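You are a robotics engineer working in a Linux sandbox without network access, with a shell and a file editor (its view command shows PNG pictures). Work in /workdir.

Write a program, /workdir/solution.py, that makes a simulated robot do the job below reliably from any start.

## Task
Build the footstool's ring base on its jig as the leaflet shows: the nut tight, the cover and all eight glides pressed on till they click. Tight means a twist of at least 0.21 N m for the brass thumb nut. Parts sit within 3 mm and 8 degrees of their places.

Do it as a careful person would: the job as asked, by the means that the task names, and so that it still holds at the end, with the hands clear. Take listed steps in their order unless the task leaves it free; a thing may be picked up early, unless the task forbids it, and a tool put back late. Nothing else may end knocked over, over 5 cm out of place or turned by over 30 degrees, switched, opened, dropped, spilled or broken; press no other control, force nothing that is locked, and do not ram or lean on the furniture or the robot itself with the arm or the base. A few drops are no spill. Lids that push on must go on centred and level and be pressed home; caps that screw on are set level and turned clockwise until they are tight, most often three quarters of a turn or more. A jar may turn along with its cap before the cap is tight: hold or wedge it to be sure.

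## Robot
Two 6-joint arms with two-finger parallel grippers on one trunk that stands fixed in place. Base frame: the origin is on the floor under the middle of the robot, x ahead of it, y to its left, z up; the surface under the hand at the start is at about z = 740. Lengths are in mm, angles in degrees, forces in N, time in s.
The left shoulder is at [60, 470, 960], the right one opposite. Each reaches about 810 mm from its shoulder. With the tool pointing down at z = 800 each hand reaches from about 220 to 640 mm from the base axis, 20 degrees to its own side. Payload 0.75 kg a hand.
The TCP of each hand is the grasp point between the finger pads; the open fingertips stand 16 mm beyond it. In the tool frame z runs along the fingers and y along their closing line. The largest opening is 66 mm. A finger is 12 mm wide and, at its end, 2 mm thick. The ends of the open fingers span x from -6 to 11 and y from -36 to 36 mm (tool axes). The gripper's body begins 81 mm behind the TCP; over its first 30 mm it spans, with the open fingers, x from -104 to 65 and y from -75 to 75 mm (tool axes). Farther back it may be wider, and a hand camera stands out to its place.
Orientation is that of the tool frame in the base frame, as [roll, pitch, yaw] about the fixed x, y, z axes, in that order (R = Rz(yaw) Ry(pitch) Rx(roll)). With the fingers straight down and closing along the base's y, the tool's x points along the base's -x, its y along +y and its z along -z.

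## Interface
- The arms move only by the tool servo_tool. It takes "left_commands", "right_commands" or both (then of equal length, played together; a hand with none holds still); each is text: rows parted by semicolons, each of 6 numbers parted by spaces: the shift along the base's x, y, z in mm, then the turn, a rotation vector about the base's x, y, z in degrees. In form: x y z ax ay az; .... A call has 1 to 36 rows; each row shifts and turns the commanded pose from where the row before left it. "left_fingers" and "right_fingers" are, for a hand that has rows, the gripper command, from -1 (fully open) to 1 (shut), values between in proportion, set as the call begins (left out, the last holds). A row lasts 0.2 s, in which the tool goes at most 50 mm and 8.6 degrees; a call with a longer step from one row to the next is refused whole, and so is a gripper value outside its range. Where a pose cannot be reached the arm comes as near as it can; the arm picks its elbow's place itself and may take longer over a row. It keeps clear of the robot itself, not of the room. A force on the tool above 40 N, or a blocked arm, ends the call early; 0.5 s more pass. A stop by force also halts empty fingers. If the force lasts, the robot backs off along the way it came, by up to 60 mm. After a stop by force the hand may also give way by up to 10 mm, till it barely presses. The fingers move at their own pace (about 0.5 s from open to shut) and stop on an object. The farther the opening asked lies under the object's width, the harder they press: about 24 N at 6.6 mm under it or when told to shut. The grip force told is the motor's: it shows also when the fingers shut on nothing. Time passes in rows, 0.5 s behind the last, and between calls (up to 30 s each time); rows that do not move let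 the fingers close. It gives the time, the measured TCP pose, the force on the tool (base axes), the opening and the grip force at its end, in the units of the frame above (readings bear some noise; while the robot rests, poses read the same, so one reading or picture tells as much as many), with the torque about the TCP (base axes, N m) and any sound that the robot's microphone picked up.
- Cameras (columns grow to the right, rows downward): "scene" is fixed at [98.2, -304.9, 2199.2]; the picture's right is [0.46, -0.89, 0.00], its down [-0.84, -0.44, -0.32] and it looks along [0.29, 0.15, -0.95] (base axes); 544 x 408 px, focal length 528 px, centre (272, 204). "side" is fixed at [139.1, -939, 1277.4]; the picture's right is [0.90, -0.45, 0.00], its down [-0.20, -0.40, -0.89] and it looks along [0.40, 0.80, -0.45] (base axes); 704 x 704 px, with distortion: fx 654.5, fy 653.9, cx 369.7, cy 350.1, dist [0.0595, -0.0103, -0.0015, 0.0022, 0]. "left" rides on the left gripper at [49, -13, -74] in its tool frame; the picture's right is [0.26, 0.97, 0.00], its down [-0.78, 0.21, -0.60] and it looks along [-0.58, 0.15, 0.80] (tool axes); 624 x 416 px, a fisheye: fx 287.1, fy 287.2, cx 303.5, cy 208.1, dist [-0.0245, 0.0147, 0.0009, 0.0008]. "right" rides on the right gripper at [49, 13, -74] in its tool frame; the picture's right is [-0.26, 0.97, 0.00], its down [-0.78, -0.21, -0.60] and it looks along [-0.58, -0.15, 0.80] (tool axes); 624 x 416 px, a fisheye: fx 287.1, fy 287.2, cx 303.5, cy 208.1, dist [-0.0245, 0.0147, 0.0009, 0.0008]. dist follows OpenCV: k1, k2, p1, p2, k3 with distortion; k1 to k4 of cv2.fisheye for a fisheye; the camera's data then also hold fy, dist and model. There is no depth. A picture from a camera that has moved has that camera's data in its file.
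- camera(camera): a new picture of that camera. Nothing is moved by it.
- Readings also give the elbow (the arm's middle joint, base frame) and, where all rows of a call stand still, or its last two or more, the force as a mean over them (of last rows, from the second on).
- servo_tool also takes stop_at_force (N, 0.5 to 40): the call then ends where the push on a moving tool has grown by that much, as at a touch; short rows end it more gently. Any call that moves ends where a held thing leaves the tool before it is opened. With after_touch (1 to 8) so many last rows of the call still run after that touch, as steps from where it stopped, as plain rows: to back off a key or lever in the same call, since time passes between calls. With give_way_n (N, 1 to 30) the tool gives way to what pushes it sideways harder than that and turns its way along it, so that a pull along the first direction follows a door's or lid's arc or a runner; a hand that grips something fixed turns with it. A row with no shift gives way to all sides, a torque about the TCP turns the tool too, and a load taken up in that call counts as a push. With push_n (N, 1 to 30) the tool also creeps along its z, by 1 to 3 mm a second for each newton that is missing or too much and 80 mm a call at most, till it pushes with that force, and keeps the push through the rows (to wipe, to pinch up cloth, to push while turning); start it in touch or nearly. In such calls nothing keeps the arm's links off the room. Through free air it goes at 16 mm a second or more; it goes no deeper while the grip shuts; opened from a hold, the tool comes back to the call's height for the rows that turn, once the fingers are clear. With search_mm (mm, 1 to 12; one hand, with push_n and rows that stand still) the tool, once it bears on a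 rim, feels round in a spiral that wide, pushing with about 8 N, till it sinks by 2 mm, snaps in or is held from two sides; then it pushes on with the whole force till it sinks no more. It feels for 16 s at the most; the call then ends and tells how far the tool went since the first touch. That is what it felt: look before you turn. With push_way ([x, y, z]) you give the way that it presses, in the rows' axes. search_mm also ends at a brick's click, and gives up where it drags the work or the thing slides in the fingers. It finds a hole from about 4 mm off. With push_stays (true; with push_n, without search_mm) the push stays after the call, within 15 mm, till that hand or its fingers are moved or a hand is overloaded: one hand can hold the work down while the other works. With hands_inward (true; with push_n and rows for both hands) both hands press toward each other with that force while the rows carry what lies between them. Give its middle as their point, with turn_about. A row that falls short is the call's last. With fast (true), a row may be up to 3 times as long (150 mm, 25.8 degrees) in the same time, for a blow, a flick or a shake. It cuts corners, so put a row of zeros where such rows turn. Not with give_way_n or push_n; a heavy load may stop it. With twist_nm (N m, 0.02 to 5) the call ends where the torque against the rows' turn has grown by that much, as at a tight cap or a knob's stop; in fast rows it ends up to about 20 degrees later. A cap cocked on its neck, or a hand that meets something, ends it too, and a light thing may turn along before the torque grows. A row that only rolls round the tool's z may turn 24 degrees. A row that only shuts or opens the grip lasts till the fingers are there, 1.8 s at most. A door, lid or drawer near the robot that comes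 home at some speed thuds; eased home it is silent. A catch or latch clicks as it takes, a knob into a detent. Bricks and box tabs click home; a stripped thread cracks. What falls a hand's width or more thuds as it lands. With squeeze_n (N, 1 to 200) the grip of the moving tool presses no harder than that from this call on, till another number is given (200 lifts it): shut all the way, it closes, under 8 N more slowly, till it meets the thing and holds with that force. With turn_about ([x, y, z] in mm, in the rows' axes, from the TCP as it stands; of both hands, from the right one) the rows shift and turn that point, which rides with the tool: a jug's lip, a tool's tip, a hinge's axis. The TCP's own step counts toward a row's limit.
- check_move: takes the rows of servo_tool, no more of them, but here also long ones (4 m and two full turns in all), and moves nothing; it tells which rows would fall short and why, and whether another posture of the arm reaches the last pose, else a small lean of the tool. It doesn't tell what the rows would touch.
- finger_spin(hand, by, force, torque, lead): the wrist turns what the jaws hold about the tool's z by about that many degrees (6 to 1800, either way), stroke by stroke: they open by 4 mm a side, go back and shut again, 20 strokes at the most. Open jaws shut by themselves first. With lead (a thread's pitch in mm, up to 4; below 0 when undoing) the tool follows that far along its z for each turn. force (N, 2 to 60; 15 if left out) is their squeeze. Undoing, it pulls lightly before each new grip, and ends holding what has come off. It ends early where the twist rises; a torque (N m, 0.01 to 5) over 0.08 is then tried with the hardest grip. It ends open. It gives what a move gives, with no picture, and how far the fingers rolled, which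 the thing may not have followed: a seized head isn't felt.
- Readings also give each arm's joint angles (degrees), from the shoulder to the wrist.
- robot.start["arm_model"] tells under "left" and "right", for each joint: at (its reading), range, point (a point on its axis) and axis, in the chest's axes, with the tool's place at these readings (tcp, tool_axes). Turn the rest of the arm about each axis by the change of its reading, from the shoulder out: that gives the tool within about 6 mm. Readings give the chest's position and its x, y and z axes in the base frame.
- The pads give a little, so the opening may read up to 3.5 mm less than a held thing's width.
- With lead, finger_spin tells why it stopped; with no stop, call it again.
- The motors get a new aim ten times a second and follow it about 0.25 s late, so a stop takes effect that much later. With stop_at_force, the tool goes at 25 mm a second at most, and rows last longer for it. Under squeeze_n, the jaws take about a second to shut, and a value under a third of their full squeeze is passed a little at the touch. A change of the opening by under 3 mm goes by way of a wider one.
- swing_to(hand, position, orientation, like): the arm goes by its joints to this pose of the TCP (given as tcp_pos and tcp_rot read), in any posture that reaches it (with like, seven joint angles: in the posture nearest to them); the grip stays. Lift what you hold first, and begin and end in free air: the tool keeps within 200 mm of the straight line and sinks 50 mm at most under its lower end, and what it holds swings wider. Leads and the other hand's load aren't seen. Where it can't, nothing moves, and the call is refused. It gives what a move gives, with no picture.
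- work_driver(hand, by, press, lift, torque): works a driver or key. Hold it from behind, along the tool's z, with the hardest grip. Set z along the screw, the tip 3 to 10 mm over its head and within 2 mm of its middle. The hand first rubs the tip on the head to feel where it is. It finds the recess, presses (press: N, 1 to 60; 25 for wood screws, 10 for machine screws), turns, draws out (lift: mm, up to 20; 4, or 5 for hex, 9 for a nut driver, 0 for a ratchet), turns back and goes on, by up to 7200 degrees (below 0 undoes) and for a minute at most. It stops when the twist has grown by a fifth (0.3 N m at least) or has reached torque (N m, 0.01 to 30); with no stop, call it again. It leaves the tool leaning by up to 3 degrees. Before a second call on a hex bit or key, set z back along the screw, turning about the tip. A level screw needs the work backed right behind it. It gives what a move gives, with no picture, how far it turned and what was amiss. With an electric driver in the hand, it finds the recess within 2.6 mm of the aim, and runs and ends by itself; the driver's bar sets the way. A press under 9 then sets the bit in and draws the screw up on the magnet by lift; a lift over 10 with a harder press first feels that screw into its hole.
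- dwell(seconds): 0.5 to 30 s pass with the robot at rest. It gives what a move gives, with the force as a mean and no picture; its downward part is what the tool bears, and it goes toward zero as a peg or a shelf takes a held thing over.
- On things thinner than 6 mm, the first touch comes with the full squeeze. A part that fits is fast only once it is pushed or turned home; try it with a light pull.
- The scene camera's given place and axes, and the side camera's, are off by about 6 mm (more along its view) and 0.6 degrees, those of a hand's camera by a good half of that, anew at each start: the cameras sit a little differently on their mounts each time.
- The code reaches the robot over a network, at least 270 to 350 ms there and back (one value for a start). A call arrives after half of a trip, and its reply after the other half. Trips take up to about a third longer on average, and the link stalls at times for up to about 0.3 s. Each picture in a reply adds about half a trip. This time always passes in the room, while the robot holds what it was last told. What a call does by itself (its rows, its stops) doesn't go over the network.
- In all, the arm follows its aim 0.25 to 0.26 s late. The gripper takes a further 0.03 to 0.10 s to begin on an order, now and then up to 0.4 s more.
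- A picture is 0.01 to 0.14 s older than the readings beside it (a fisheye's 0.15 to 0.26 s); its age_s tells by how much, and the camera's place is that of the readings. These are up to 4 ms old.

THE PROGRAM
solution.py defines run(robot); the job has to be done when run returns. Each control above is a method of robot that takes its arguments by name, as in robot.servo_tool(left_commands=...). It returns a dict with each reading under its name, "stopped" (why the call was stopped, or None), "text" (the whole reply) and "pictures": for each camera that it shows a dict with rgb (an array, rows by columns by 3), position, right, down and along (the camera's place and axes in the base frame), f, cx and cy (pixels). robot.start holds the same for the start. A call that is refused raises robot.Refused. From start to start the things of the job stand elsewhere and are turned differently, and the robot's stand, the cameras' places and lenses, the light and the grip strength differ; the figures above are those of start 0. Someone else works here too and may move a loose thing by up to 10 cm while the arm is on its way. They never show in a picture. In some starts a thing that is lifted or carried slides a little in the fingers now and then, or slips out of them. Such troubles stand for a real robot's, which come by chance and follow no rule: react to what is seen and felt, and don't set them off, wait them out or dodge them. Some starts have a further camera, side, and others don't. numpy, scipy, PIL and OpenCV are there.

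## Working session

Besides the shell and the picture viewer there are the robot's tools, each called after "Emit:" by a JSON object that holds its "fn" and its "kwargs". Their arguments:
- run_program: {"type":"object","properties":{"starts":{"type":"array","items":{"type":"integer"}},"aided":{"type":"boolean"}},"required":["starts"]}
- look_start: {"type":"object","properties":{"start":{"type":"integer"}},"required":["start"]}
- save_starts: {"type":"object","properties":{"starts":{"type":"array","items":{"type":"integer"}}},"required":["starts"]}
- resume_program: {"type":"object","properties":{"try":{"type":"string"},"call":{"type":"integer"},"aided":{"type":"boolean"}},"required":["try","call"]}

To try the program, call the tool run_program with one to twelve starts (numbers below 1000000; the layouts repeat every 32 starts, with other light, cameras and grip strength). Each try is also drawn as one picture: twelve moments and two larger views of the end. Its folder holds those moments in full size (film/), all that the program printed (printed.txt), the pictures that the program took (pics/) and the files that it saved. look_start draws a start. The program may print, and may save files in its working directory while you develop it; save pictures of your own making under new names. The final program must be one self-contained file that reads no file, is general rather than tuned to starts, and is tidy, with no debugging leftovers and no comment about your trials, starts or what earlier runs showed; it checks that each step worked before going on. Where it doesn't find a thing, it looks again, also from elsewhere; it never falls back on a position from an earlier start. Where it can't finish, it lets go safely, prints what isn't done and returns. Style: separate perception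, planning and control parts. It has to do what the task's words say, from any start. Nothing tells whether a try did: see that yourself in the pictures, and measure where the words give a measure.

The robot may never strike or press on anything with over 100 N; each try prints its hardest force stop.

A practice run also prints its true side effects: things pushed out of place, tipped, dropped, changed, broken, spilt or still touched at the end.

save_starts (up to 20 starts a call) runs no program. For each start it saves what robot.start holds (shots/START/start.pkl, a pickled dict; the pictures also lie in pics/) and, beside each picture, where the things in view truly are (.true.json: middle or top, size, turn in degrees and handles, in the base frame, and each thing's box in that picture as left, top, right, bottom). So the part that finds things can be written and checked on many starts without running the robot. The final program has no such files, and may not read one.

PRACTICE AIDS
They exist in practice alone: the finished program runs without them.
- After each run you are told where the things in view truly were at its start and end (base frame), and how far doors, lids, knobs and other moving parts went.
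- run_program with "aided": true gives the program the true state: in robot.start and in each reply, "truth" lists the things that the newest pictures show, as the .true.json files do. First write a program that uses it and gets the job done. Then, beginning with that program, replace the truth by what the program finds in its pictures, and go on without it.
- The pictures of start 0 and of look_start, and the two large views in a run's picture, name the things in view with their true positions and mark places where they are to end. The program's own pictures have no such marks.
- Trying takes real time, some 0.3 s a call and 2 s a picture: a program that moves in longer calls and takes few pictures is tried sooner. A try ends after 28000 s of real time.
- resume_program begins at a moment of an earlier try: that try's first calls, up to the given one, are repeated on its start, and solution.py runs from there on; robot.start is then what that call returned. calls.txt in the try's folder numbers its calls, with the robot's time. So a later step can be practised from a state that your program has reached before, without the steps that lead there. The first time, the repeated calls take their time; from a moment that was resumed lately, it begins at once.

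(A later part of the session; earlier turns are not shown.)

```bash
cd /workdir && cat src/f_parts.py src/g_bench.py src/h_clearance.py src/i_views.py
```

```text
# ======================================================================================
# Perception: finding the parts
# ======================================================================================

COLOURS = {HUB: 0, LEG: 0, GLIDE: 1, NUT: 2}


def ramp(values, low, high):
    return np.clip((values - low) / (high - low), 0, 1)


def colour_maps(picture, white):
    """How brown, how blue and how brassy each pixel is, if the bench has the colour `white`."""
    red, green, blue = np.moveaxis(cv2.GaussianBlur(picture.logs, (0, 0), 0.8) - white, -1, 0)
    warmth = red - blue
    tinge = green - (red + blue) / 2 - 0.13 * warmth
    return np.dstack([ramp(-tinge, 0.025, 0.055) * ramp(warmth, 0, 0.07) * ramp(-green, 0, 0.2)
                      * ramp(-warmth, -0.6, -0.45),
                      ramp(-warmth, 0.05, 0.11) * ramp(-red, 0.08, 0.18),
                      ramp(tinge, 0.05, 0.1) * ramp(warmth, 0.3, 0.6)]).astype(np.float32)


def best_pictures(pictures, point, others, count):
    """The pictures that show a point from nearest by."""
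    around = point + np.array([15 * level(angle) for angle in range(0, 360, 90)])
    rated = []
    for picture in pictures:
        if picture.shows(picture.pixels(around)).sum() > 1:
            clear = picture.shows(picture.pixels(around)) & ~hidden(around, picture.eye, others)
            rated.append((norm(picture.eye - point) * (2 - clear.mean()), picture))
    return [picture for _, picture in sorted(rated, key=lambda pair: pair[0])[:count]]


def seems_inverted(thing, pictures):
    """Whether a part lies the other way up. A cap tells by its dark hole; a washer is upright."""
    shape = thing.shape
    if shape not in (GLIDE, COVER):
        return shape in (DISC, NUT) and thing.frame[2, 2] < 0
    doubts = -0.03 * thing.frame[2, 2]
    circle = np.array([level(angle) for angle in range(0, 360, 45)])
    rim = 7.5 if shape is GLIDE else 19.5
    for picture in pictures:
        rise = unit(picture.eye - thing.middle) @ thing.frame[:3, 2]
        points = np.array([1.2 * circle, rim * circle]) + UP * shape.height * (rise > 0)
        pixels = picture.pixels(apply(thing.frame, points))
        if abs(rise) > 0.25 and picture.shows(pixels).mean(1).min() > 0.6:
            middle, around = np.median(sample(picture.logs, pixels).mean(-1), 1)
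            doubts += rise * np.clip(around - middle - 0.13, -0.15, 0.3)
    return doubts > 0


def is_convincing(shape, found, pictures, others):
    """Whether a fit lies on clear edges, with the part's own colour within them."""
    if found.share < 0.5 or found.count < 12:
        return False
    if shape not in COLOURS:
        return True
    colours = []
    for picture in pictures:
        outline = Outline(Thing(shape, found.frame), picture, others)
        inside = apply(found.frame, (outline.points - 3 * outline.outward)[outline.rim])
        colours.extend(sample(picture.maps, picture.pixels(inside))[:, COLOURS[shape]])
    return found.share + np.mean(colours) > 0.72


def on_floor(shape, frame, others):
    """The pose, lifted if the part would sink into what it stands on."""
    points = apply(frame, shape.mesh.points)
    return shifted(frame, UP * max(np.percentile(floor_under(points, others) - points[:, 2], 90), 0))


def refit(thing, pictures, others, shift, turn, reaches=(5, 4, 3, 2, 2, 1.5)):
    doubt = Doubt(pose(thing.middle), *np.repeat([shift, turn], 3))
    return fit(thing, doubt, pictures, others, reaches)


def home_in(thing, doubt, pictures, others):
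    """A random search that narrows in on the pose where a thing's edges and colour show best."""
    outlines = [o for o in (Outline(thing, p, others) for p in pictures) if o.rim.sum() > 4]
    if not outlines:
        return thing.frame
    random = np.random.default_rng(0)
    elite = random.normal(size=(40, 6)) * doubt.spread
    for count, softness in ((400, 500), (200, 500), (120, 0), (120, 0)):
        steps = random.multivariate_normal(elite.mean(0), np.cov(elite.T), count)
        frames, scores = doubt.poses(thing.frame, steps), 0
        for outline in outlines:
            picture = outline.picture
            blur = round(float(np.clip(softness / norm(picture.eye - thing.middle), 1, 3)))
            scores = scores + outline.evidence(thing.frame, frames, blur)
            if thing.shape in COLOURS:
                inside = (outline.points - 3 * outline.outward)[outline.rim][::3]
                colours = sample(picture.maps, picture.pixels(apply_each(frames, inside)))
                scores = scores + colours[..., COLOURS[thing.shape]].sum(1)
        elite = steps[np.argsort(-scores)[:20]]
    return frames[scores.argmax()]


def track(thing, doubt, pictures, others):
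    """The fit of a thing that is about where it is thought to be."""
    starts = thing.frame, home_in(thing, doubt, pictures, others)
    fits = [fit(thing, doubt, pictures, others, (9, 6, 4, 3, 2, 2, 1.5), start) for start in starts]
    return max(fits, key=lambda found: found.merit)


def best_fit(guesses, pictures, others):
    """Fits a part from each of several guesses, and goes on with those that fit best."""
    shape = guesses[0].shape

    def merit(found):
        points = apply(found.frame, shape.mesh.points)
        sunk = np.percentile(floor_under(points, others) - points[:, 2], 95)
        return found.merit - 0.04 * max(sunk - 2, 0)

    turns = {LEG: (15, 6, 5), HUB: (8, 8, 8)}.get(shape, (12, 12, 1))
    starts = [guess.frame for guess in guesses[:2]]
    for guess in guesses:
        doubt = Doubt(guess.frame @ pose(shape.middle), 5, 5, 5, *turns)
        starts.append(home_in(guess, doubt, pictures[:3], others))
    fits = [refit(Thing(shape, frame), pictures[:3], others, 4, 15, (7, 5, 4, 3, 2))
            for frame in starts]
    fits = [refit(Thing(shape, found.frame), pictures, others, 4, 15, (4, 3, 3, 2, 2, 1.5, 1.5))
            for found in sorted(fits, key=merit)[-3:]]
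    return max(fits, key=merit)


def attitudes(tilts, spins=(0,), ways=8):
    """Rotations by each spin about z, then by each tilt toward several sides."""
    return [rot(level(yaw) * tilt) @ rot(UP * spin) for tilt in tilts for spin in spins
            for yaw in np.arange(ways if tilt else 1) * 360 / ways]


def identify(guess, pictures, others):
    """The fit of a part whose middle, and for a leg whose line, is roughly known."""
    shape = guess.shape
    if shape is LEG:
        found = Fit(guess.frame)
        for rolls in (range(0, 360, 60), (0, -35, 35)):
            rolled = [Thing(LEG, found.frame @ turning(LEG_CHORD * roll, LEG.middle))
                      for roll in rolls]
            found = best_fit([way for leg in rolled for way in (leg, leg.turned_over())],
                             pictures, others)
        return found
    if shape is HUB:
        rounds = attitudes((0, 10), range(0, 90, 18), 4), attitudes((88,), (0, 30, 60), 16)
    else:
        rounds = attitudes((0, 25), ways=4), attitudes((25, 55, 90, 180))
    found = Fit(guess.frame)
    for turns in rounds:
        if found.merit < (1.1 if shape is HUB else 1.5):
            guesses = [guess] + [centred(shape, guess.middle, turn) for turn in turns]
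            found = max(found, best_fit(guesses, pictures, others), key=lambda found: found.merit)
    thing = Thing(shape, found.frame)
    if seems_inverted(thing, pictures):
        found = refit(thing.turned_over(), pictures, others, 2, 4, (2, 1.5))
    return found


class Finder:
    """Seeks parts in a set of pictures, laid over each other as seen from above."""

    CELL = 2.5
    LAYERS = np.r_[6:60:7.0, 64:110:10]

    def __init__(self, pictures, bench):
        self.pictures, self.fixed = pictures, bench.fixtures + bench.fitted
        x, y = np.mgrid[-230:440:self.CELL, -560:640:self.CELL]
        self.ground = apply(bench.home, np.dstack([x, y, 0 * x])).astype(np.float32)
        self.open = bench.margin(self.ground) > -12
        self.votes = np.zeros((len(self.LAYERS), *x.shape, 3), np.float32)
        self.rounds = np.zeros((2, *x.shape), np.float32)
        weights, round_weights = np.zeros_like(self.votes[..., :1]), np.zeros_like(self.rounds)
        for picture in pictures:
            nearness = (300 / np.maximum(norm(self.ground - picture.eye), 300)) ** 5
            cells = nearness > 0.06
            tall = picture.covered([t for t in self.fixed if t.shape is not RACK], TABLE + 28)
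            usable = picture.free & ~tall
            maps = np.dstack([picture.maps * usable[..., None], usable])
            for k, height in enumerate(self.LAYERS):
                seen = sample(maps, picture.pixels(self.ground[cells] + UP * height))
                self.votes[k][cells] += seen[:, :3] * nearness[cells, None]
                weights[k][cells] += seen[:, 3:] * nearness[cells, None]
            for k, (radius, height) in enumerate(((DISC.radius, 17), (COVER.radius - 1, 22))):
                score, share = self.roundness(picture, usable, radius, height)
                self.rounds[k] += score * nearness
                round_weights[k] += share * nearness
        self.votes /= weights + 0.03
        self.rounds /= round_weights + 0.15

    def roundness(self, picture, usable, radius, height):
        """How well a level circle round each cell lies on edges, and how much of it shows."""
        pixels = picture.pixels(self.ground + UP * height)
        view = sample(cv2.GaussianBlur(picture.logs, (0, 0), 0.8), pixels)
        shown = cv2.erode(sample(usable, pixels, cv2.INTER_NEAREST), None).astype(np.float32)
        a, b = cv2.Sobel(view, -1, 0, 1), cv2.Sobel(view, -1, 1, 0)
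        scale = shown / ((a * a + b * b).sum(-1) + 0.15)
        u, v = np.mgrid[-15:16, -15:16] * self.CELL
        band = np.exp(-0.5 * ((np.hypot(u, v) - radius) / 1.8) ** 2)
        band, doubled = band / band.sum(), 2 * np.arctan2(v, u)
        score = (cv2.filter2D((a * a - b * b).sum(-1) * scale, -1, band * np.cos(doubled))
                 + cv2.filter2D(2 * (a * b).sum(-1) * scale, -1, band * np.sin(doubled)))
        return cv2.dilate(score, None), cv2.filter2D(shown, -1, band)

    def close(self, points, radius):
        """Takes the cells around some points out of the search."""
        for point in np.atleast_2d(points):
            self.open &= norm(self.ground[..., :2] - point[:2].astype(np.float32)) > radius

    def take_out(self, thing):
        if thing.shape is LEG:
            spine = [(x, 0, leg_height(x)) for x in range(0, 126, 12)]
            self.close(apply(thing.frame, spine), 17)
        else:
            self.close(thing.middle, thing.shape.extent + 3)

    def guess_round(self, shape):
        if shape in (DISC, COVER):
            score = self.rounds[int(shape is COVER)] * 2
        else:
            layers = self.votes[:6 if shape is HUB else 4, ..., COLOURS[shape]]
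            seen = np.sort(layers, 0)[len(layers) // 2:].mean(0) * self.open
            inner, outer = (cv2.GaussianBlur(seen, (0, 0), size * shape.radius / self.CELL)
                            for size in (0.6, 1.8))
            score = 1.6 * (inner - outer)
        cell = np.unravel_index((score * self.open).argmax(), score.shape)
        middle = self.ground[cell] + UP * (7 + shape.height / 2)
        return centred(shape, middle), score[cell] * self.open[cell]

    def guess_leg(self):
        brown = self.votes[..., 0] ** 2 * self.open
        u, v = np.mgrid[-36:37, -36:37] * self.CELL
        best = (-1, None, None)
        for angle in range(0, 180, 5):
            along, across = u * cosd(angle) + v * sind(angle), v * cosd(angle) - u * sind(angle)
            bar = np.exp(-0.5 * (across / 6) ** 2) * ramp(-np.abs(along), -80, -64)
            score = cv2.filter2D(brown.max(0), -1, bar / bar.sum())
            if score.max() > best[0]:
                best = score.max(), np.unravel_index(score.argmax(), score.shape), angle
        score, cell, angle = best
        ends = []
        for way in (-55, 55):
            end = cell + level(angle)[:2] * way / self.CELL
            i, j = np.clip(end.round().astype(int), 5, np.array(self.open.shape) - 6)
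            column = brown[:, i - 5:i + 6, j - 5:j + 6].sum((1, 2)) ** 4 + 1e-9
            ends.append(self.ground[i, j] + UP * (column @ self.LAYERS) / column.sum())
        way = ends[1] - ends[0]
        flat = rot(UP * heading(way))
        turn = rot(turn_onto(flat @ LEG_CHORD, way)) @ flat
        return centred(LEG, np.mean(ends, 0), turn), 1.4 * score

    def find(self, wanted, known):
        """Up to the wanted number of parts of each shape, besides those that are known."""
        found = []
        for thing in known:
            self.take_out(thing)
        for shape in (HUB, GLIDE, NUT, LEG, DISC, COVER):
            count, misses = 0, 0
            while count < wanted.get(shape, 0) and misses < 4:
                guess, score = self.guess_leg() if shape is LEG else self.guess_round(shape)
                if score < 0.25:
                    break
                others = self.fixed + known + found
                pictures = best_pictures(self.pictures, guess.middle, others, 5)
                result = identify(guess, pictures, others)
                if result.share + 0.3 * min(score, 1) > 0.7:
                    guess = Thing(shape, result.frame, sure=result.merit > 1.45)
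                    found.append(guess)
                    count += 1
                else:
                    misses += 1
                self.take_out(guess)
        return found
class Bench:
    """What stands where. `home` is the jig's own place."""

    FIXTURES = {TRAY: (-15, -305, 0), RACK: (-25, 300, 0), LEAFLET: (225, 10, 0)}

    def __init__(self, home):
        self.home, self.jig = home, Thing(JIG, home)
        self.fixtures, self.fitted, self.loose = [self.jig, Thing(CLUTTER, home)], [], []

    def things(self, *without):
        return [thing for thing in self.fixtures + self.fitted + self.loose if thing not in without]

    def fitted_part(self, shape):
        return next(part for part in self.fitted if part.shape is shape)

    def missing(self, shape):
        return PARTS[shape] - sum(part.shape is shape for part in self.fitted)

    def move_jig(self, frame):
        move = frame @ inverse(self.jig.frame)
        for thing in [self.jig] + self.fitted:
            thing.frame = move @ thing.frame

    def margin(self, points):
        """How far points lie inside the bench's edge."""
        x, y, _ = np.moveaxis(apply(inverse(self.home), points), -1, 0)
        return 200 - np.hypot(np.minimum(x + 18, 0), y - np.clip(y, -350, 440))

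    def add_colours(self, picture):
        """Gives a picture its colour maps, taking the bare bench for white."""
        x, y = np.mgrid[-200:440:12, -540:640:12]
        points = apply(self.home, np.c_[x.ravel(), y.ravel(), 0 * x.ravel()])
        points = points[self.margin(points) > 10]
        pixels = picture.pixels(points[np.argsort(norm(points - picture.eye))])
        bare = sample(picture.free & ~picture.covered(self.fixtures), pixels, cv2.INTER_NEAREST) > 0
        if bare.sum() > 20:
            white = np.median(sample(picture.logs, pixels[bare][:600]), 0)
        else:
            white = np.percentile(picture.logs[picture.free > 0], 90, 0)
        picture.maps = colour_maps(picture, white)
        return picture

    def find_fixtures(self, pictures):
        del self.fixtures[2:]
        for shape, place in self.FIXTURES.items():
            frame = find_fixture(shape, apply(self.home, place), pictures, self.fixtures)
            if frame is None and shape is LEAFLET:
                frame = self.home @ pose(place)  # keeps the hands out of the space behind the jig
            if frame is not None:
                self.fixtures.append(Thing(shape, frame))

    def find_parts(self, pictures, shapes=PARTS):
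        """Adds the parts that the pictures show and that aren't known yet."""
        wanted = {shape: self.missing(shape) - sum(part.shape is shape for part in self.loose)
                  for shape in shapes}
        found = Finder(pictures, self).find(wanted, self.loose)
        self.loose += found
        return found
# ======================================================================================
# Planning: keeping clear. What moves is a set of balls: rows of x, y, z and radius.
# ======================================================================================

def balls_in(*ranges, swell=0):
    """Balls that fill a box."""
    radius = min(high - low for low, high in ranges) / 2
    axes = []
    for low, high in ranges:
        count = int(np.ceil((high - low - 2 * radius) / (1.5 * radius + 1) - 0.2)) + 1
        axes.append(np.linspace(low + radius, high - radius, count) if count > 1
                    else [(low + high) / 2])
    return [(*centre, radius + swell) for centre in itertools.product(*axes)]


@functools.lru_cache(maxsize=None)
def hand_balls(opening):
    loops, finger, z = finger_loops(opening), [], FINGERTIP - 1
    while z > -52:
        rear, inner, front, outer = (np.interp(z, loops[:, 0, 2], loops[:, corner, axis])
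                                     for corner in (0, 2) for axis in (0, 1))
        radius = (outer - inner) / 2
        finger += balls_in((rear, front), (inner, outer), (z - radius, z + radius))
        z -= max(1.2 * radius, 3)
    balls = finger + [(x, -y, z, radius) for x, y, z, radius in finger] + [(0, 0, -200, 45)]
    for corners in finger_roots(opening) + HAND_BOXES:
        balls += balls_in(*corners, swell=4)
    return np.array(balls)


def part_balls(shape):
    if shape is LEG:
        return np.array([(x, 0, leg_height(x), 10) for x in np.linspace(0, LEG_SPAN, 10)])
    points = shape.mesh.dots(9, slice(None))
    return np.c_[points, np.full(len(points), 3.0)]


class Obstacles:
    """Tells how far something stays from a set of things and from the bench."""

    def __init__(self, things):
        self.things = things
        points = np.vstack([apply(thing.frame, thing.shape.dots) for thing in things])
        self.tree = cKDTree(points, balanced_tree=False)

    def distances(self, points, farthest):
        return np.minimum(self.tree.query(points, distance_upper_bound=farthest)[0], farthest)

    def gaps(self, tools, balls, ample):
        """The clearance, up to `ample`, at each tool pose. Fingertips may skim the bench."""
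        centres, radii = apply_each(tools, balls[:, :3]), balls[:, 3]
        heights = centres[..., 2] - radii - floor_under(centres, self.things)
        gaps = np.where(heights < 0, heights - 2, heights + 8 * (radii < 3)).min(1, initial=ample)
        for radius in np.unique(radii):
            distances = self.distances(centres[:, radii == radius], radius + ample)
            gaps = np.minimum(gaps, distances.min(1) - radius)
        return gaps


def raised(linkage, joints, height):
    """Joint angles that lift the tool to a height, drawn in toward the shoulder if need be."""
    tool = linkage.tool(joints)
    inward = -level(linkage.outward(apply(tool, -200 * UP)))
    shifts = [UP * max(height - tool[2, 3], 0) + inward * way for way in range(0, 150, 5)]
    options = linkage.joints(np.array([shifted(tool, shift) for shift in shifts]))
    good = (options[:, 2] > min(joints[2], 30) - 0.1) & (abs(options - joints).max(1) < 60)
    good &= (options[:, 4] > 9) & (options[:, 4] < 124) & (abs(options[:, 5]) < 173)
    return options[good.argmax()] if good.any() else joints


def route(linkage, start, goal, balls, obstacles):
    """A joint path that keeps clear and slows down near things, or None."""
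    heights = [linkage.tool(joints)[2, 3] for joints in (start, goal)]
    options = []
    for rise in (0, 30, 60, 100, 140, 190, 250):
        height = min(heights) + rise
        corners = [start, raised(linkage, start, height), raised(linkage, goal, height), goal]
        path = np.vstack([start] + [np.linspace(a, b, int(abs(b - a) @ linkage.SWEEP / 14) + 2)[1:]
                                    for a, b in zip(corners, corners[1:])])
        tools = np.array([linkage.tool(joints) for joints in path])
        gaps = obstacles.gaps(tools, balls, 35)
        steps = np.array([step_between(a, b) for a, b in zip(tools, tools[1:])])
        gone = np.r_[0, np.cumsum(norm(steps[:, :3]))]
        wanted = np.minimum(gaps[0] + 0.3 * gone, gaps[-1] + 0.3 * (gone[-1] - gone))
        shortfall = (np.minimum(wanted, 30) - gaps).max()
        if gaps.min() > min(gaps[0], gaps[-1], 8) - 4:
            paces = np.clip(1.2 * gaps[1:], 12, 42)
            rows = np.maximum(norm(steps[:, :3]) / paces, norm(steps[:, 3:]) / 8)
            options.append((shortfall + rise / 40, path, np.r_[0, np.cumsum(rows)]))
            if shortfall < 2:
                break
    if not options:
        return None
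    _, path, rows = min(options, key=lambda option: option[0])
    times = np.linspace(0, rows[-1], int(rows[-1]) + 2)[1:]
    return list(np.transpose([np.interp(times, rows, angles) for angles in path.T]))
# ======================================================================================
# Planning: where to look from
# ======================================================================================

PARKED = vec(0, -8, 112, 0, 76, 0)
SIGHT_LINE = vec(49, 0, -74), vec(-0.33, 0, 0.944)  # through the clear part of a hand's picture

# Each view: the point looked at (ahead of the jig's middle and toward the arm's own side),
# the camera's distance from it, and the tool's pitch, sideways lean and spin.
SURVEY = [(-170, 380, 340, 0, 6, 0), (0, 380, 380, 0, 12, 15), (170, 330, 360, 15, 6, 20),
          (150, 220, 370, 10, 0, -10), (0, 260, 320, 0, -10, 35), (-160, 220, 340, -12, 0, 0),
          (-170, 10, 360, 0, 10, -35), (-30, 50, 400, 22, -12, 0), (-60, 110, 330, 0, 20, 60)]


def view_joints(linkage, point, distance, pitch=0, lean=0, spin=0):
    """Joint angles from which the hand's camera sees a point, pitched more if need be."""
    yaw = linkage.outward(point)
    for more in (0, 8, 16, 24, 32, 40, 48, -10, -20):
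        turn = rot(level(yaw) * lean * linkage.sign)
        turn = turn @ pointing(point, yaw, pitch + more, -spin * linkage.sign)[:3, :3]
        slant = max(-(turn @ SIGHT_LINE[1])[2] / SIGHT_LINE[1][2], 0.6)
        tool = pose(point, turn) @ pose(-SIGHT_LINE[0] - distance / slant * SIGHT_LINE[1])
        joints = linkage.joints(tool)
        if linkage.allows(joints) and joints[4] > 25 and joints[2] > 35:
            return joints
    return None


def views_of(linkage, point, distance, count, obstacles):
    """Joint angles for up to `count` clear views of a point, from different sides."""
    views, ways = [], []
    for more, (pitch, lean) in itertools.product(
            (0, 50, 110), ((5, 22), (5, -22), (35, 0), (-25, 0), (10, 0), (35, 25), (35, -25))):
        joints = view_joints(linkage, point, distance + more, pitch, lean)
        if joints is None or len(views) == count:
            continue
        tool = linkage.tool(joints)
        eye = apply(tool, SIGHT_LINE[0])
        if (all(angle_between(eye - point, way) > 18 for way in ways)
                and obstacles.gaps(tool[None], hand_balls(WIDEST), 30)[0] > 24
                and not hidden(point[None], eye, obstacles.things)[0]):
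            views.append(joints)
            ways.append(eye - point)
    return views
```

```bash
cd /workdir && cat src/c_linkage.py src/d_picture.py
```

```text
# ======================================================================================
# Kinematics
# ======================================================================================

class Linkage:
    """Where one arm's tool is for given joint readings, and the other way round.

    `errors` holds what the readings miss: the zeros of the six joints, the shoulder's
    shift and lean, the lengths of the two long links, and a step of the tool."""

    SPREAD = np.r_[1.2, 1.2, 1.2, 2.5, 2.5, 2.5, 7, 5, 4, 0.4, 0.7, 1.5, 1.5,
                   0.7, 0.7, 0.7, 0.25, 0.25, 0.25]
    LOW = vec(-120, -60, 24, -160, 10, -168)
    HIGH = vec(120, 69.3, 160, 160, 121, 168)
    SWEEP = vec(9, 9, 6, 3, 3.5, 1.5)  # about how far the hand moves for a degree of each joint
    CRANK = np.degrees(np.arctan2(60, 300))

    def __init__(self, side, errors=None):
        self.side, self.sign = side, 1 if side == "right" else -1
        self.errors = e = np.zeros(len(self.SPREAD)) if errors is None else errors
        self.shoulder = pose(vec(60, -470 * self.sign, 960) + e[6:9], rot([e[9], e[10], 0]))
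        self.upper, self.fore = np.hypot(60, 300) + e[11], 300 + e[12]
        self.hand = nudged(pose(199.7 * UP), e[13:19])

    def frames(self, joints):
        """The frames behind the six joints."""
        q = joints + self.errors[:6]
        elbow = self.upper * vec(sind(self.CRANK), 0, cosd(self.CRANK))
        offsets = (0 * UP, 0 * UP, elbow, self.fore * UP, 0 * UP, 0 * UP)
        links = [pose(at, rot(axis * a)) for at, axis, a in zip(offsets, self.axes(), q)]
        return np.array(list(itertools.accumulate([self.shoulder] + links, np.matmul))[1:])

    def axes(self):
        roll = self.sign * UP
        return np.array([roll, EY, EY, roll, EY, roll])

    def tool(self, joints):
        return self.frames(joints)[-1] @ self.hand

    def jacobian(self, joints, point):
        """The step of a point that rides on the tool, for one degree of each joint."""
        frames = self.frames(joints)
        axes = np.einsum("nij,nj->ni", frames[:, :3, :3], self.axes())
        return np.c_[np.radians(np.cross(axes, point - frames[:, :3, 3])), axes].T

    def joints(self, tools, nearest=False):
        """The readings that give one tool pose or many; where it is too far, NaN or the nearest."""
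        wrists = inverse(self.shoulder) @ tools @ inverse(self.hand)
        x, y, z = np.moveaxis(wrists[..., :3, 3], -1, 0)
        upper, fore = self.upper, self.fore
        cosine = (x * x + y * y + z * z - upper ** 2 - fore ** 2) / (2 * upper * fore)
        bend = np.arccos(np.where(np.abs(cosine) <= 1, cosine, 1 if nearest else np.nan))
        swing = np.arctan2(y, x)
        lean = (np.arctan2(np.hypot(x, y), z)
                - np.arctan2(fore * np.sin(bend), upper + fore * np.cos(bend)))
        a, b, c = np.moveaxis(wrists[..., :3, :3], (-2, -1), (0, 1))
        a, b = np.cos(swing) * a + np.sin(swing) * b, np.cos(swing) * b - np.sin(swing) * a
        slope = lean + bend
        a, c = np.cos(slope) * a - np.sin(slope) * c, np.cos(slope) * c + np.sin(slope) * a
        angles = (self.sign * swing, lean, bend, self.sign * np.arctan2(b[2], a[2]),
                  np.arccos(np.clip(c[2], -1, 1)), self.sign * np.arctan2(c[1], -c[0]))
        crank = vec(0, -self.CRANK, self.CRANK, 0, 0, 0)
        return np.degrees(np.stack(angles, -1)) + crank - self.errors[:6]

    def allows(self, joints):
        return ((joints > self.LOW) & (joints < self.HIGH)).all(-1)

    def reach(self, points):
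        return norm(points[..., :2] - self.shoulder[:2, 3])

    def outward(self, point):
        """The heading from the shoulder to a point."""
        return heading(point[:2] - self.shoulder[:2, 3])


def pointing(position, yaw, pitch=0, spin=0):
    """A tool pose: fingers down, closing across `yaw`, then pitched toward `yaw`."""
    return pose(position, rot(UP * yaw) @ rot(EY * (180 - pitch)) @ rot(UP * spin))
# ======================================================================================
# Perception: pictures, and fitting shapes to their edges
# ======================================================================================

def sample(image, pixels, method=cv2.INTER_LINEAR):
    """The image's values at any array of pixel positions; zero outside of it."""
    flat = pixels.reshape(-1, 2).astype(np.float32)
    block = np.resize(flat, (len(flat) // 1024 + 1, 1024, 2))
    values = cv2.remap(image, block, None, method).reshape((-1,) + image.shape[2:])
    return values[:len(flat)].reshape(pixels.shape[:-1] + image.shape[2:])


class Picture:
    """A picture with its lens and its camera's pose. `free` marks the usable pixels."""

    def __init__(self, data):
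        self.rgb = data["rgb"]
        self.focal = vec(data["f"], data.get("fy", data["f"]))
        self.centre = vec(data["cx"], data["cy"])
        self.fisheye = data.get("model") == "fisheye"
        self.distortion = np.r_[data.get("dist", []), np.zeros(5)][:5]
        left, _, right = np.linalg.svd(np.transpose([data[k] for k in ("right", "down", "along")]))
        self.frame = pose(data["position"], left @ right)
        self.colours = cv2.GaussianBlur(self.rgb.astype(np.float32), (0, 0), 0.6)
        self.logs = np.log(self.colours + 20)
        height, width = self.rgb.shape[:2]
        self.free = np.zeros((height, width), np.uint8)
        self.free[3:-3, 3:-3] = 1
        if self.fisheye:
            rows, columns = np.ogrid[:height, :width]
            self.free[np.hypot(columns - width / 2, rows - height / 2) > 0.48 * width] = 0

    @property
    def eye(self):
        return self.frame[:3, 3]

    def pixels(self, points):
        x, y, z = np.moveaxis((points - self.eye) @ self.frame[:3, :3], -1, 0)
        k = self.distortion
        if self.fisheye:
            across = np.hypot(x, y) + 1e-9
            angle = np.arctan2(across, z)
            s = angle * angle
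            gain = angle * (1 + s * (k[0] + s * (k[1] + s * (k[2] + s * k[3])))) / across
            gain = np.where(angle < 1.6, gain, angle / across)
            return np.stack([x * gain, y * gain], -1) * self.focal + self.centre
        x, y = np.clip([x / np.maximum(z, 1), y / np.maximum(z, 1)], -1.2, 1.2)
        s = x * x + y * y
        gain = 1 + s * (k[0] + s * (k[1] + s * k[4])) + 2 * k[2] * y + 2 * k[3] * x
        return np.stack([x * gain + k[3] * s, y * gain + k[2] * s], -1) * self.focal + self.centre

    def shows(self, pixels):
        return sample(self.free, pixels, cv2.INTER_NEAREST) > 0

    def block(self, points, margin):
        """Marks the convex outline of these points as unusable."""
        corners = cv2.convexHull(self.pixels(points).astype(np.int32))
        cv2.fillConvexPoly(self.free, corners, 0)
        cv2.polylines(self.free, [corners], True, 0, 2 * margin + 1)

    @functools.lru_cache(maxsize=6)
    def slopes(self, blur):
        """The steps of the log colours across edges, along the columns and along the rows."""
        soft = cv2.GaussianBlur(self.logs, (0, 0), blur) * np.float32(np.hypot(blur, 1) / 3.2)
        return [cv2.Sobel(soft, -1, *way) * self.free[..., None] for way in ((1, 0), (0, 1))]

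    def covered(self, things, above=0):
        """The pixels that show those faces of the things that reach above a height."""
        mask = np.zeros_like(self.free)
        for thing in things:
            points, faces = apply(thing.frame, thing.shape.mesh.points), thing.shape.mesh.faces
            front = thing.shape.mesh.facing(apply(inverse(thing.frame), self.eye))
            faces = faces[front & (points[faces, 2].max(1) > above)]
            for corners in np.round(self.pixels(points)).astype(np.int32)[faces]:
                cv2.fillConvexPoly(mask, corners, 1)
        return cv2.dilate(mask, np.ones((5, 5)))


def hidden(points, eye, things):
    """Which points lie behind one of the things."""
    behind = np.zeros(len(points), bool)
    rays, distances = unit(points - eye), norm(points - eye)
    for thing in things:
        near = norm(np.cross(rays, thing.middle - eye)) < thing.shape.extent
        if near.any():
            local = apply(inverse(thing.frame), eye), rays[near] @ thing.frame[:3, :3]
            behind[near] |= thing.shape.mesh.depth(*local) < distances[near] - 2.5
    return behind


class Outline:
    """Points on those edges of a thing that one picture should show."""

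    def __init__(self, thing, picture, others=(), spacing=None):
        self.picture, mesh = picture, thing.shape.mesh
        eye = apply(inverse(thing.frame), picture.eye)
        size = thing.shape.extent / norm(eye - thing.shape.middle)
        spacing = spacing or np.clip(size / 14, 1.5 / picture.focal[0], 0.016)
        edges, shares, rim = mesh.outline(eye, spacing)
        a, b = mesh.points[mesh.edges[edges].T]
        points = a + (b - a) * shares[:, None]
        seen = picture.shows(picture.pixels(apply(thing.frame, points)))
        rays = points[seen] - eye
        seen[seen] = mesh.depth(eye, unit(rays)) > norm(rays) - 0.7
        seen[seen] = ~hidden(apply(thing.frame, points[seen]), picture.eye, others)
        edges, self.points, self.rim = edges[seen], points[seen], rim[seen]
        self.along = unit(b - a)[seen]
        outward = unit(np.cross(self.along, self.points - eye))
        bulge = mesh.normals[mesh.edge_faces[edges]].sum(1)
        self.outward = np.where((outward * bulge).sum(1, keepdims=True) < 0, -outward, outward)
        self.tones = thing.shape.tones[mesh.edge_shell[edges]] * self.rim[:, None]
        self.toned = self.tones.any(1)

    def project(self, frames):
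        """The points, their pixels and their outward normals, at one pose or many."""
        turns = np.swapaxes(frames[..., :3, :3], -1, -2)
        points = self.points @ turns + frames[..., None, :3, 3]
        pixels = self.picture.pixels(points)
        along = unit(self.picture.pixels(points + 0.1 * self.along @ turns) - pixels)
        outward = self.picture.pixels(points + 0.1 * self.outward @ turns) - pixels
        return points, pixels, unit(outward - along * (outward * along).sum(-1, keepdims=True))

    def evidence(self, frame, frames, blur):
        """How well the picture's edges bear out each of many poses that are like `frame`."""
        normals = self.project(frame)[2].astype(np.float32)
        across, down = self.picture.slopes(blur)
        scores = []
        for some in np.array_split(frames, len(frames) * len(self.points) // 200000 + 1):
            pixels = self.picture.pixels(apply_each(some, self.points))
            step = sample(across, pixels) * normals[:, :1] + sample(down, pixels) * normals[:, 1:]
            size = np.sqrt(np.einsum("nmc,nmc->nm", step, step) / 3)
            toned = np.maximum(np.einsum("nmc,mc->nm", step, self.tones), 0)
            plain = np.where(self.toned, 0.4, np.where(self.rim, 1, 0.6)) * size / (size + 0.15)
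            scores.append(np.maximum(toned / (toned + 0.15), plain).sum(1))
        return np.concatenate(scores)

    def measure(self, frame, reach):
        """Seeks the edge within `reach` pixels of each point.

        Returns the points, how their pixels move outward for a shift, the edges' offsets,
        and how clear these edges are."""
        picture = self.picture
        points, pixels, normals = self.project(frame)
        places = np.arange(-reach - 1, reach + 1.01, 0.5)
        line = pixels[:, None] + places[:, None] * normals[:, None]
        colours = sample(picture.colours, line, cv2.INTER_CUBIC)
        steps = (colours[:, 2:] - colours[:, :-2]) / (colours.mean(1, keepdims=True) + 20)
        toned = np.einsum("nmc,nc->nm", steps, self.tones)
        usable = picture.shows(line)
        usable = usable[:, 2:] & usable[:, :-2]
        strength = norm(steps) / 1.7 * np.where(toned < 0, 0.35, 1) * usable
        before, here, after = strength[:, :-2], strength[:, 1:-1], strength[:, 2:]
        peaks = (here > before) & (here >= after) & usable[:, :-2] & usable[:, 2:]
        places = places[2:-2]
        best = (np.sqrt(here) * peaks * np.exp(-0.5 * (places / reach) ** 2)).argmax(1)
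        before, here, after, found = (a[np.arange(len(best)), best]
                                      for a in (before, here, after, peaks))
        bend = np.minimum(before - 2 * here + after, -1e-9)
        offsets = places[best] + 0.25 * np.clip((before - after) / bend, -1, 1)
        gains = [((picture.pixels(points + 0.01 * axis) - pixels) * normals).sum(1) / 0.01
                 for axis in np.eye(3)]
        return points, np.transpose(gains), offsets, np.clip((here - 0.015) / 0.045, 0, 1) * found


class Doubt:
    """How far a pose may be off: by `spread` mm and degrees, along and about a frame's axes."""

    def __init__(self, about, *spread):
        self.about, self.spread = about, np.array(spread, float)

    def poses(self, frame, steps):
        """The frame after each of these steps."""
        moves = np.tile(np.eye(4), (len(steps), 1, 1))
        moves[:, :3, 3] = steps[:, :3]
        moves[:, :3, :3] = Rotation.from_rotvec(steps[:, 3:], degrees=True).as_matrix()
        return self.about @ moves @ inverse(self.about) @ frame


def lattice(**ranges):
    """All steps made of x, y, z, rx, ry and rz, each given as (farthest, spacing)."""
    axes = []
    for name in ("x", "y", "z", "rx", "ry", "rz"):
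        farthest, spacing = ranges.get(name, (0, 1))
        count = int(farthest / spacing + 1e-6)
        axes.append(np.arange(-count, count + 1.0) * spacing)
    return np.stack(np.meshgrid(*axes), -1).reshape(-1, 6)


def search(thing, frames, pictures, blur, others=(), spacing=None):
    """The one of many poses of a thing that the pictures bear out best, and its score."""
    outlines = [Outline(thing, picture, others, spacing) for picture in pictures]
    scores = sum(o.evidence(thing.frame, frames, blur) for o in outlines if len(o.points))
    count = sum(len(o.points) for o in outlines)
    return frames[np.argmax(scores)], np.max(scores) / (count + 10)


@dataclass
class Fit:
    frame: np.ndarray
    share: float = 0  # of the rim that should show, how much was found in its place
    detail: float = 0  # the same for rim and creases together
    count: int = 0  # points of the rim that should show
    information: np.ndarray = None  # on a step in the axes of the doubt

    @property
    def merit(self):
        return self.share + self.detail


def fit(thing, doubt, pictures, others=(), reaches=(4, 3, 2, 2, 1.5), start=None):
    """Moves a thing, within the doubt on its pose, till its edges lie on those in the pictures."""
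    frame = thing.frame if start is None else start
    into = inverse(doubt.about)
    step = step_between(np.eye(4), into @ frame @ inverse(thing.frame) @ doubt.about)
    outlined, prior = None, np.diag(1 / doubt.spread ** 2)
    for reach in reaches:
        if outlined is None or norm(step_between(outlined, frame)) > 1.5:
            outlines = [Outline(Thing(thing.shape, frame), picture, others) for picture in pictures]
            outlines, outlined = [o for o in outlines if o.rim.sum() > 4], frame
            if not outlines:
                return Fit(frame)
        points, gains, offsets, clear = map(
            np.concatenate, zip(*[o.measure(frame, reach) for o in outlines]))
        gains = gains @ doubt.about[:3, :3]
        rows = np.c_[gains, np.radians(np.cross(apply(into, points) - step[:3], gains))]
        noise = max(reach / 5, 0.4)
        weights = 0.3 * clear / (noise ** 2 + offsets ** 2)
        information = rows.T @ (rows * weights[:, None])
        change = np.linalg.solve(information + prior, rows.T @ (weights * offsets) - prior @ step)
        step = np.r_[step[:3] + change[:3], turn_of(rot(change[3:]) @ rot(step[3:]))]
        frame = doubt.poses(thing.frame, step[None])[0]
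    hits = np.minimum(2 * clear, 1) * np.exp(-0.5 * ((offsets - rows @ change) / 0.7) ** 2)
    rim = np.concatenate([o.rim for o in outlines])
    return Fit(frame, hits[rim].mean(), hits.mean(), rim.sum(), information)
```

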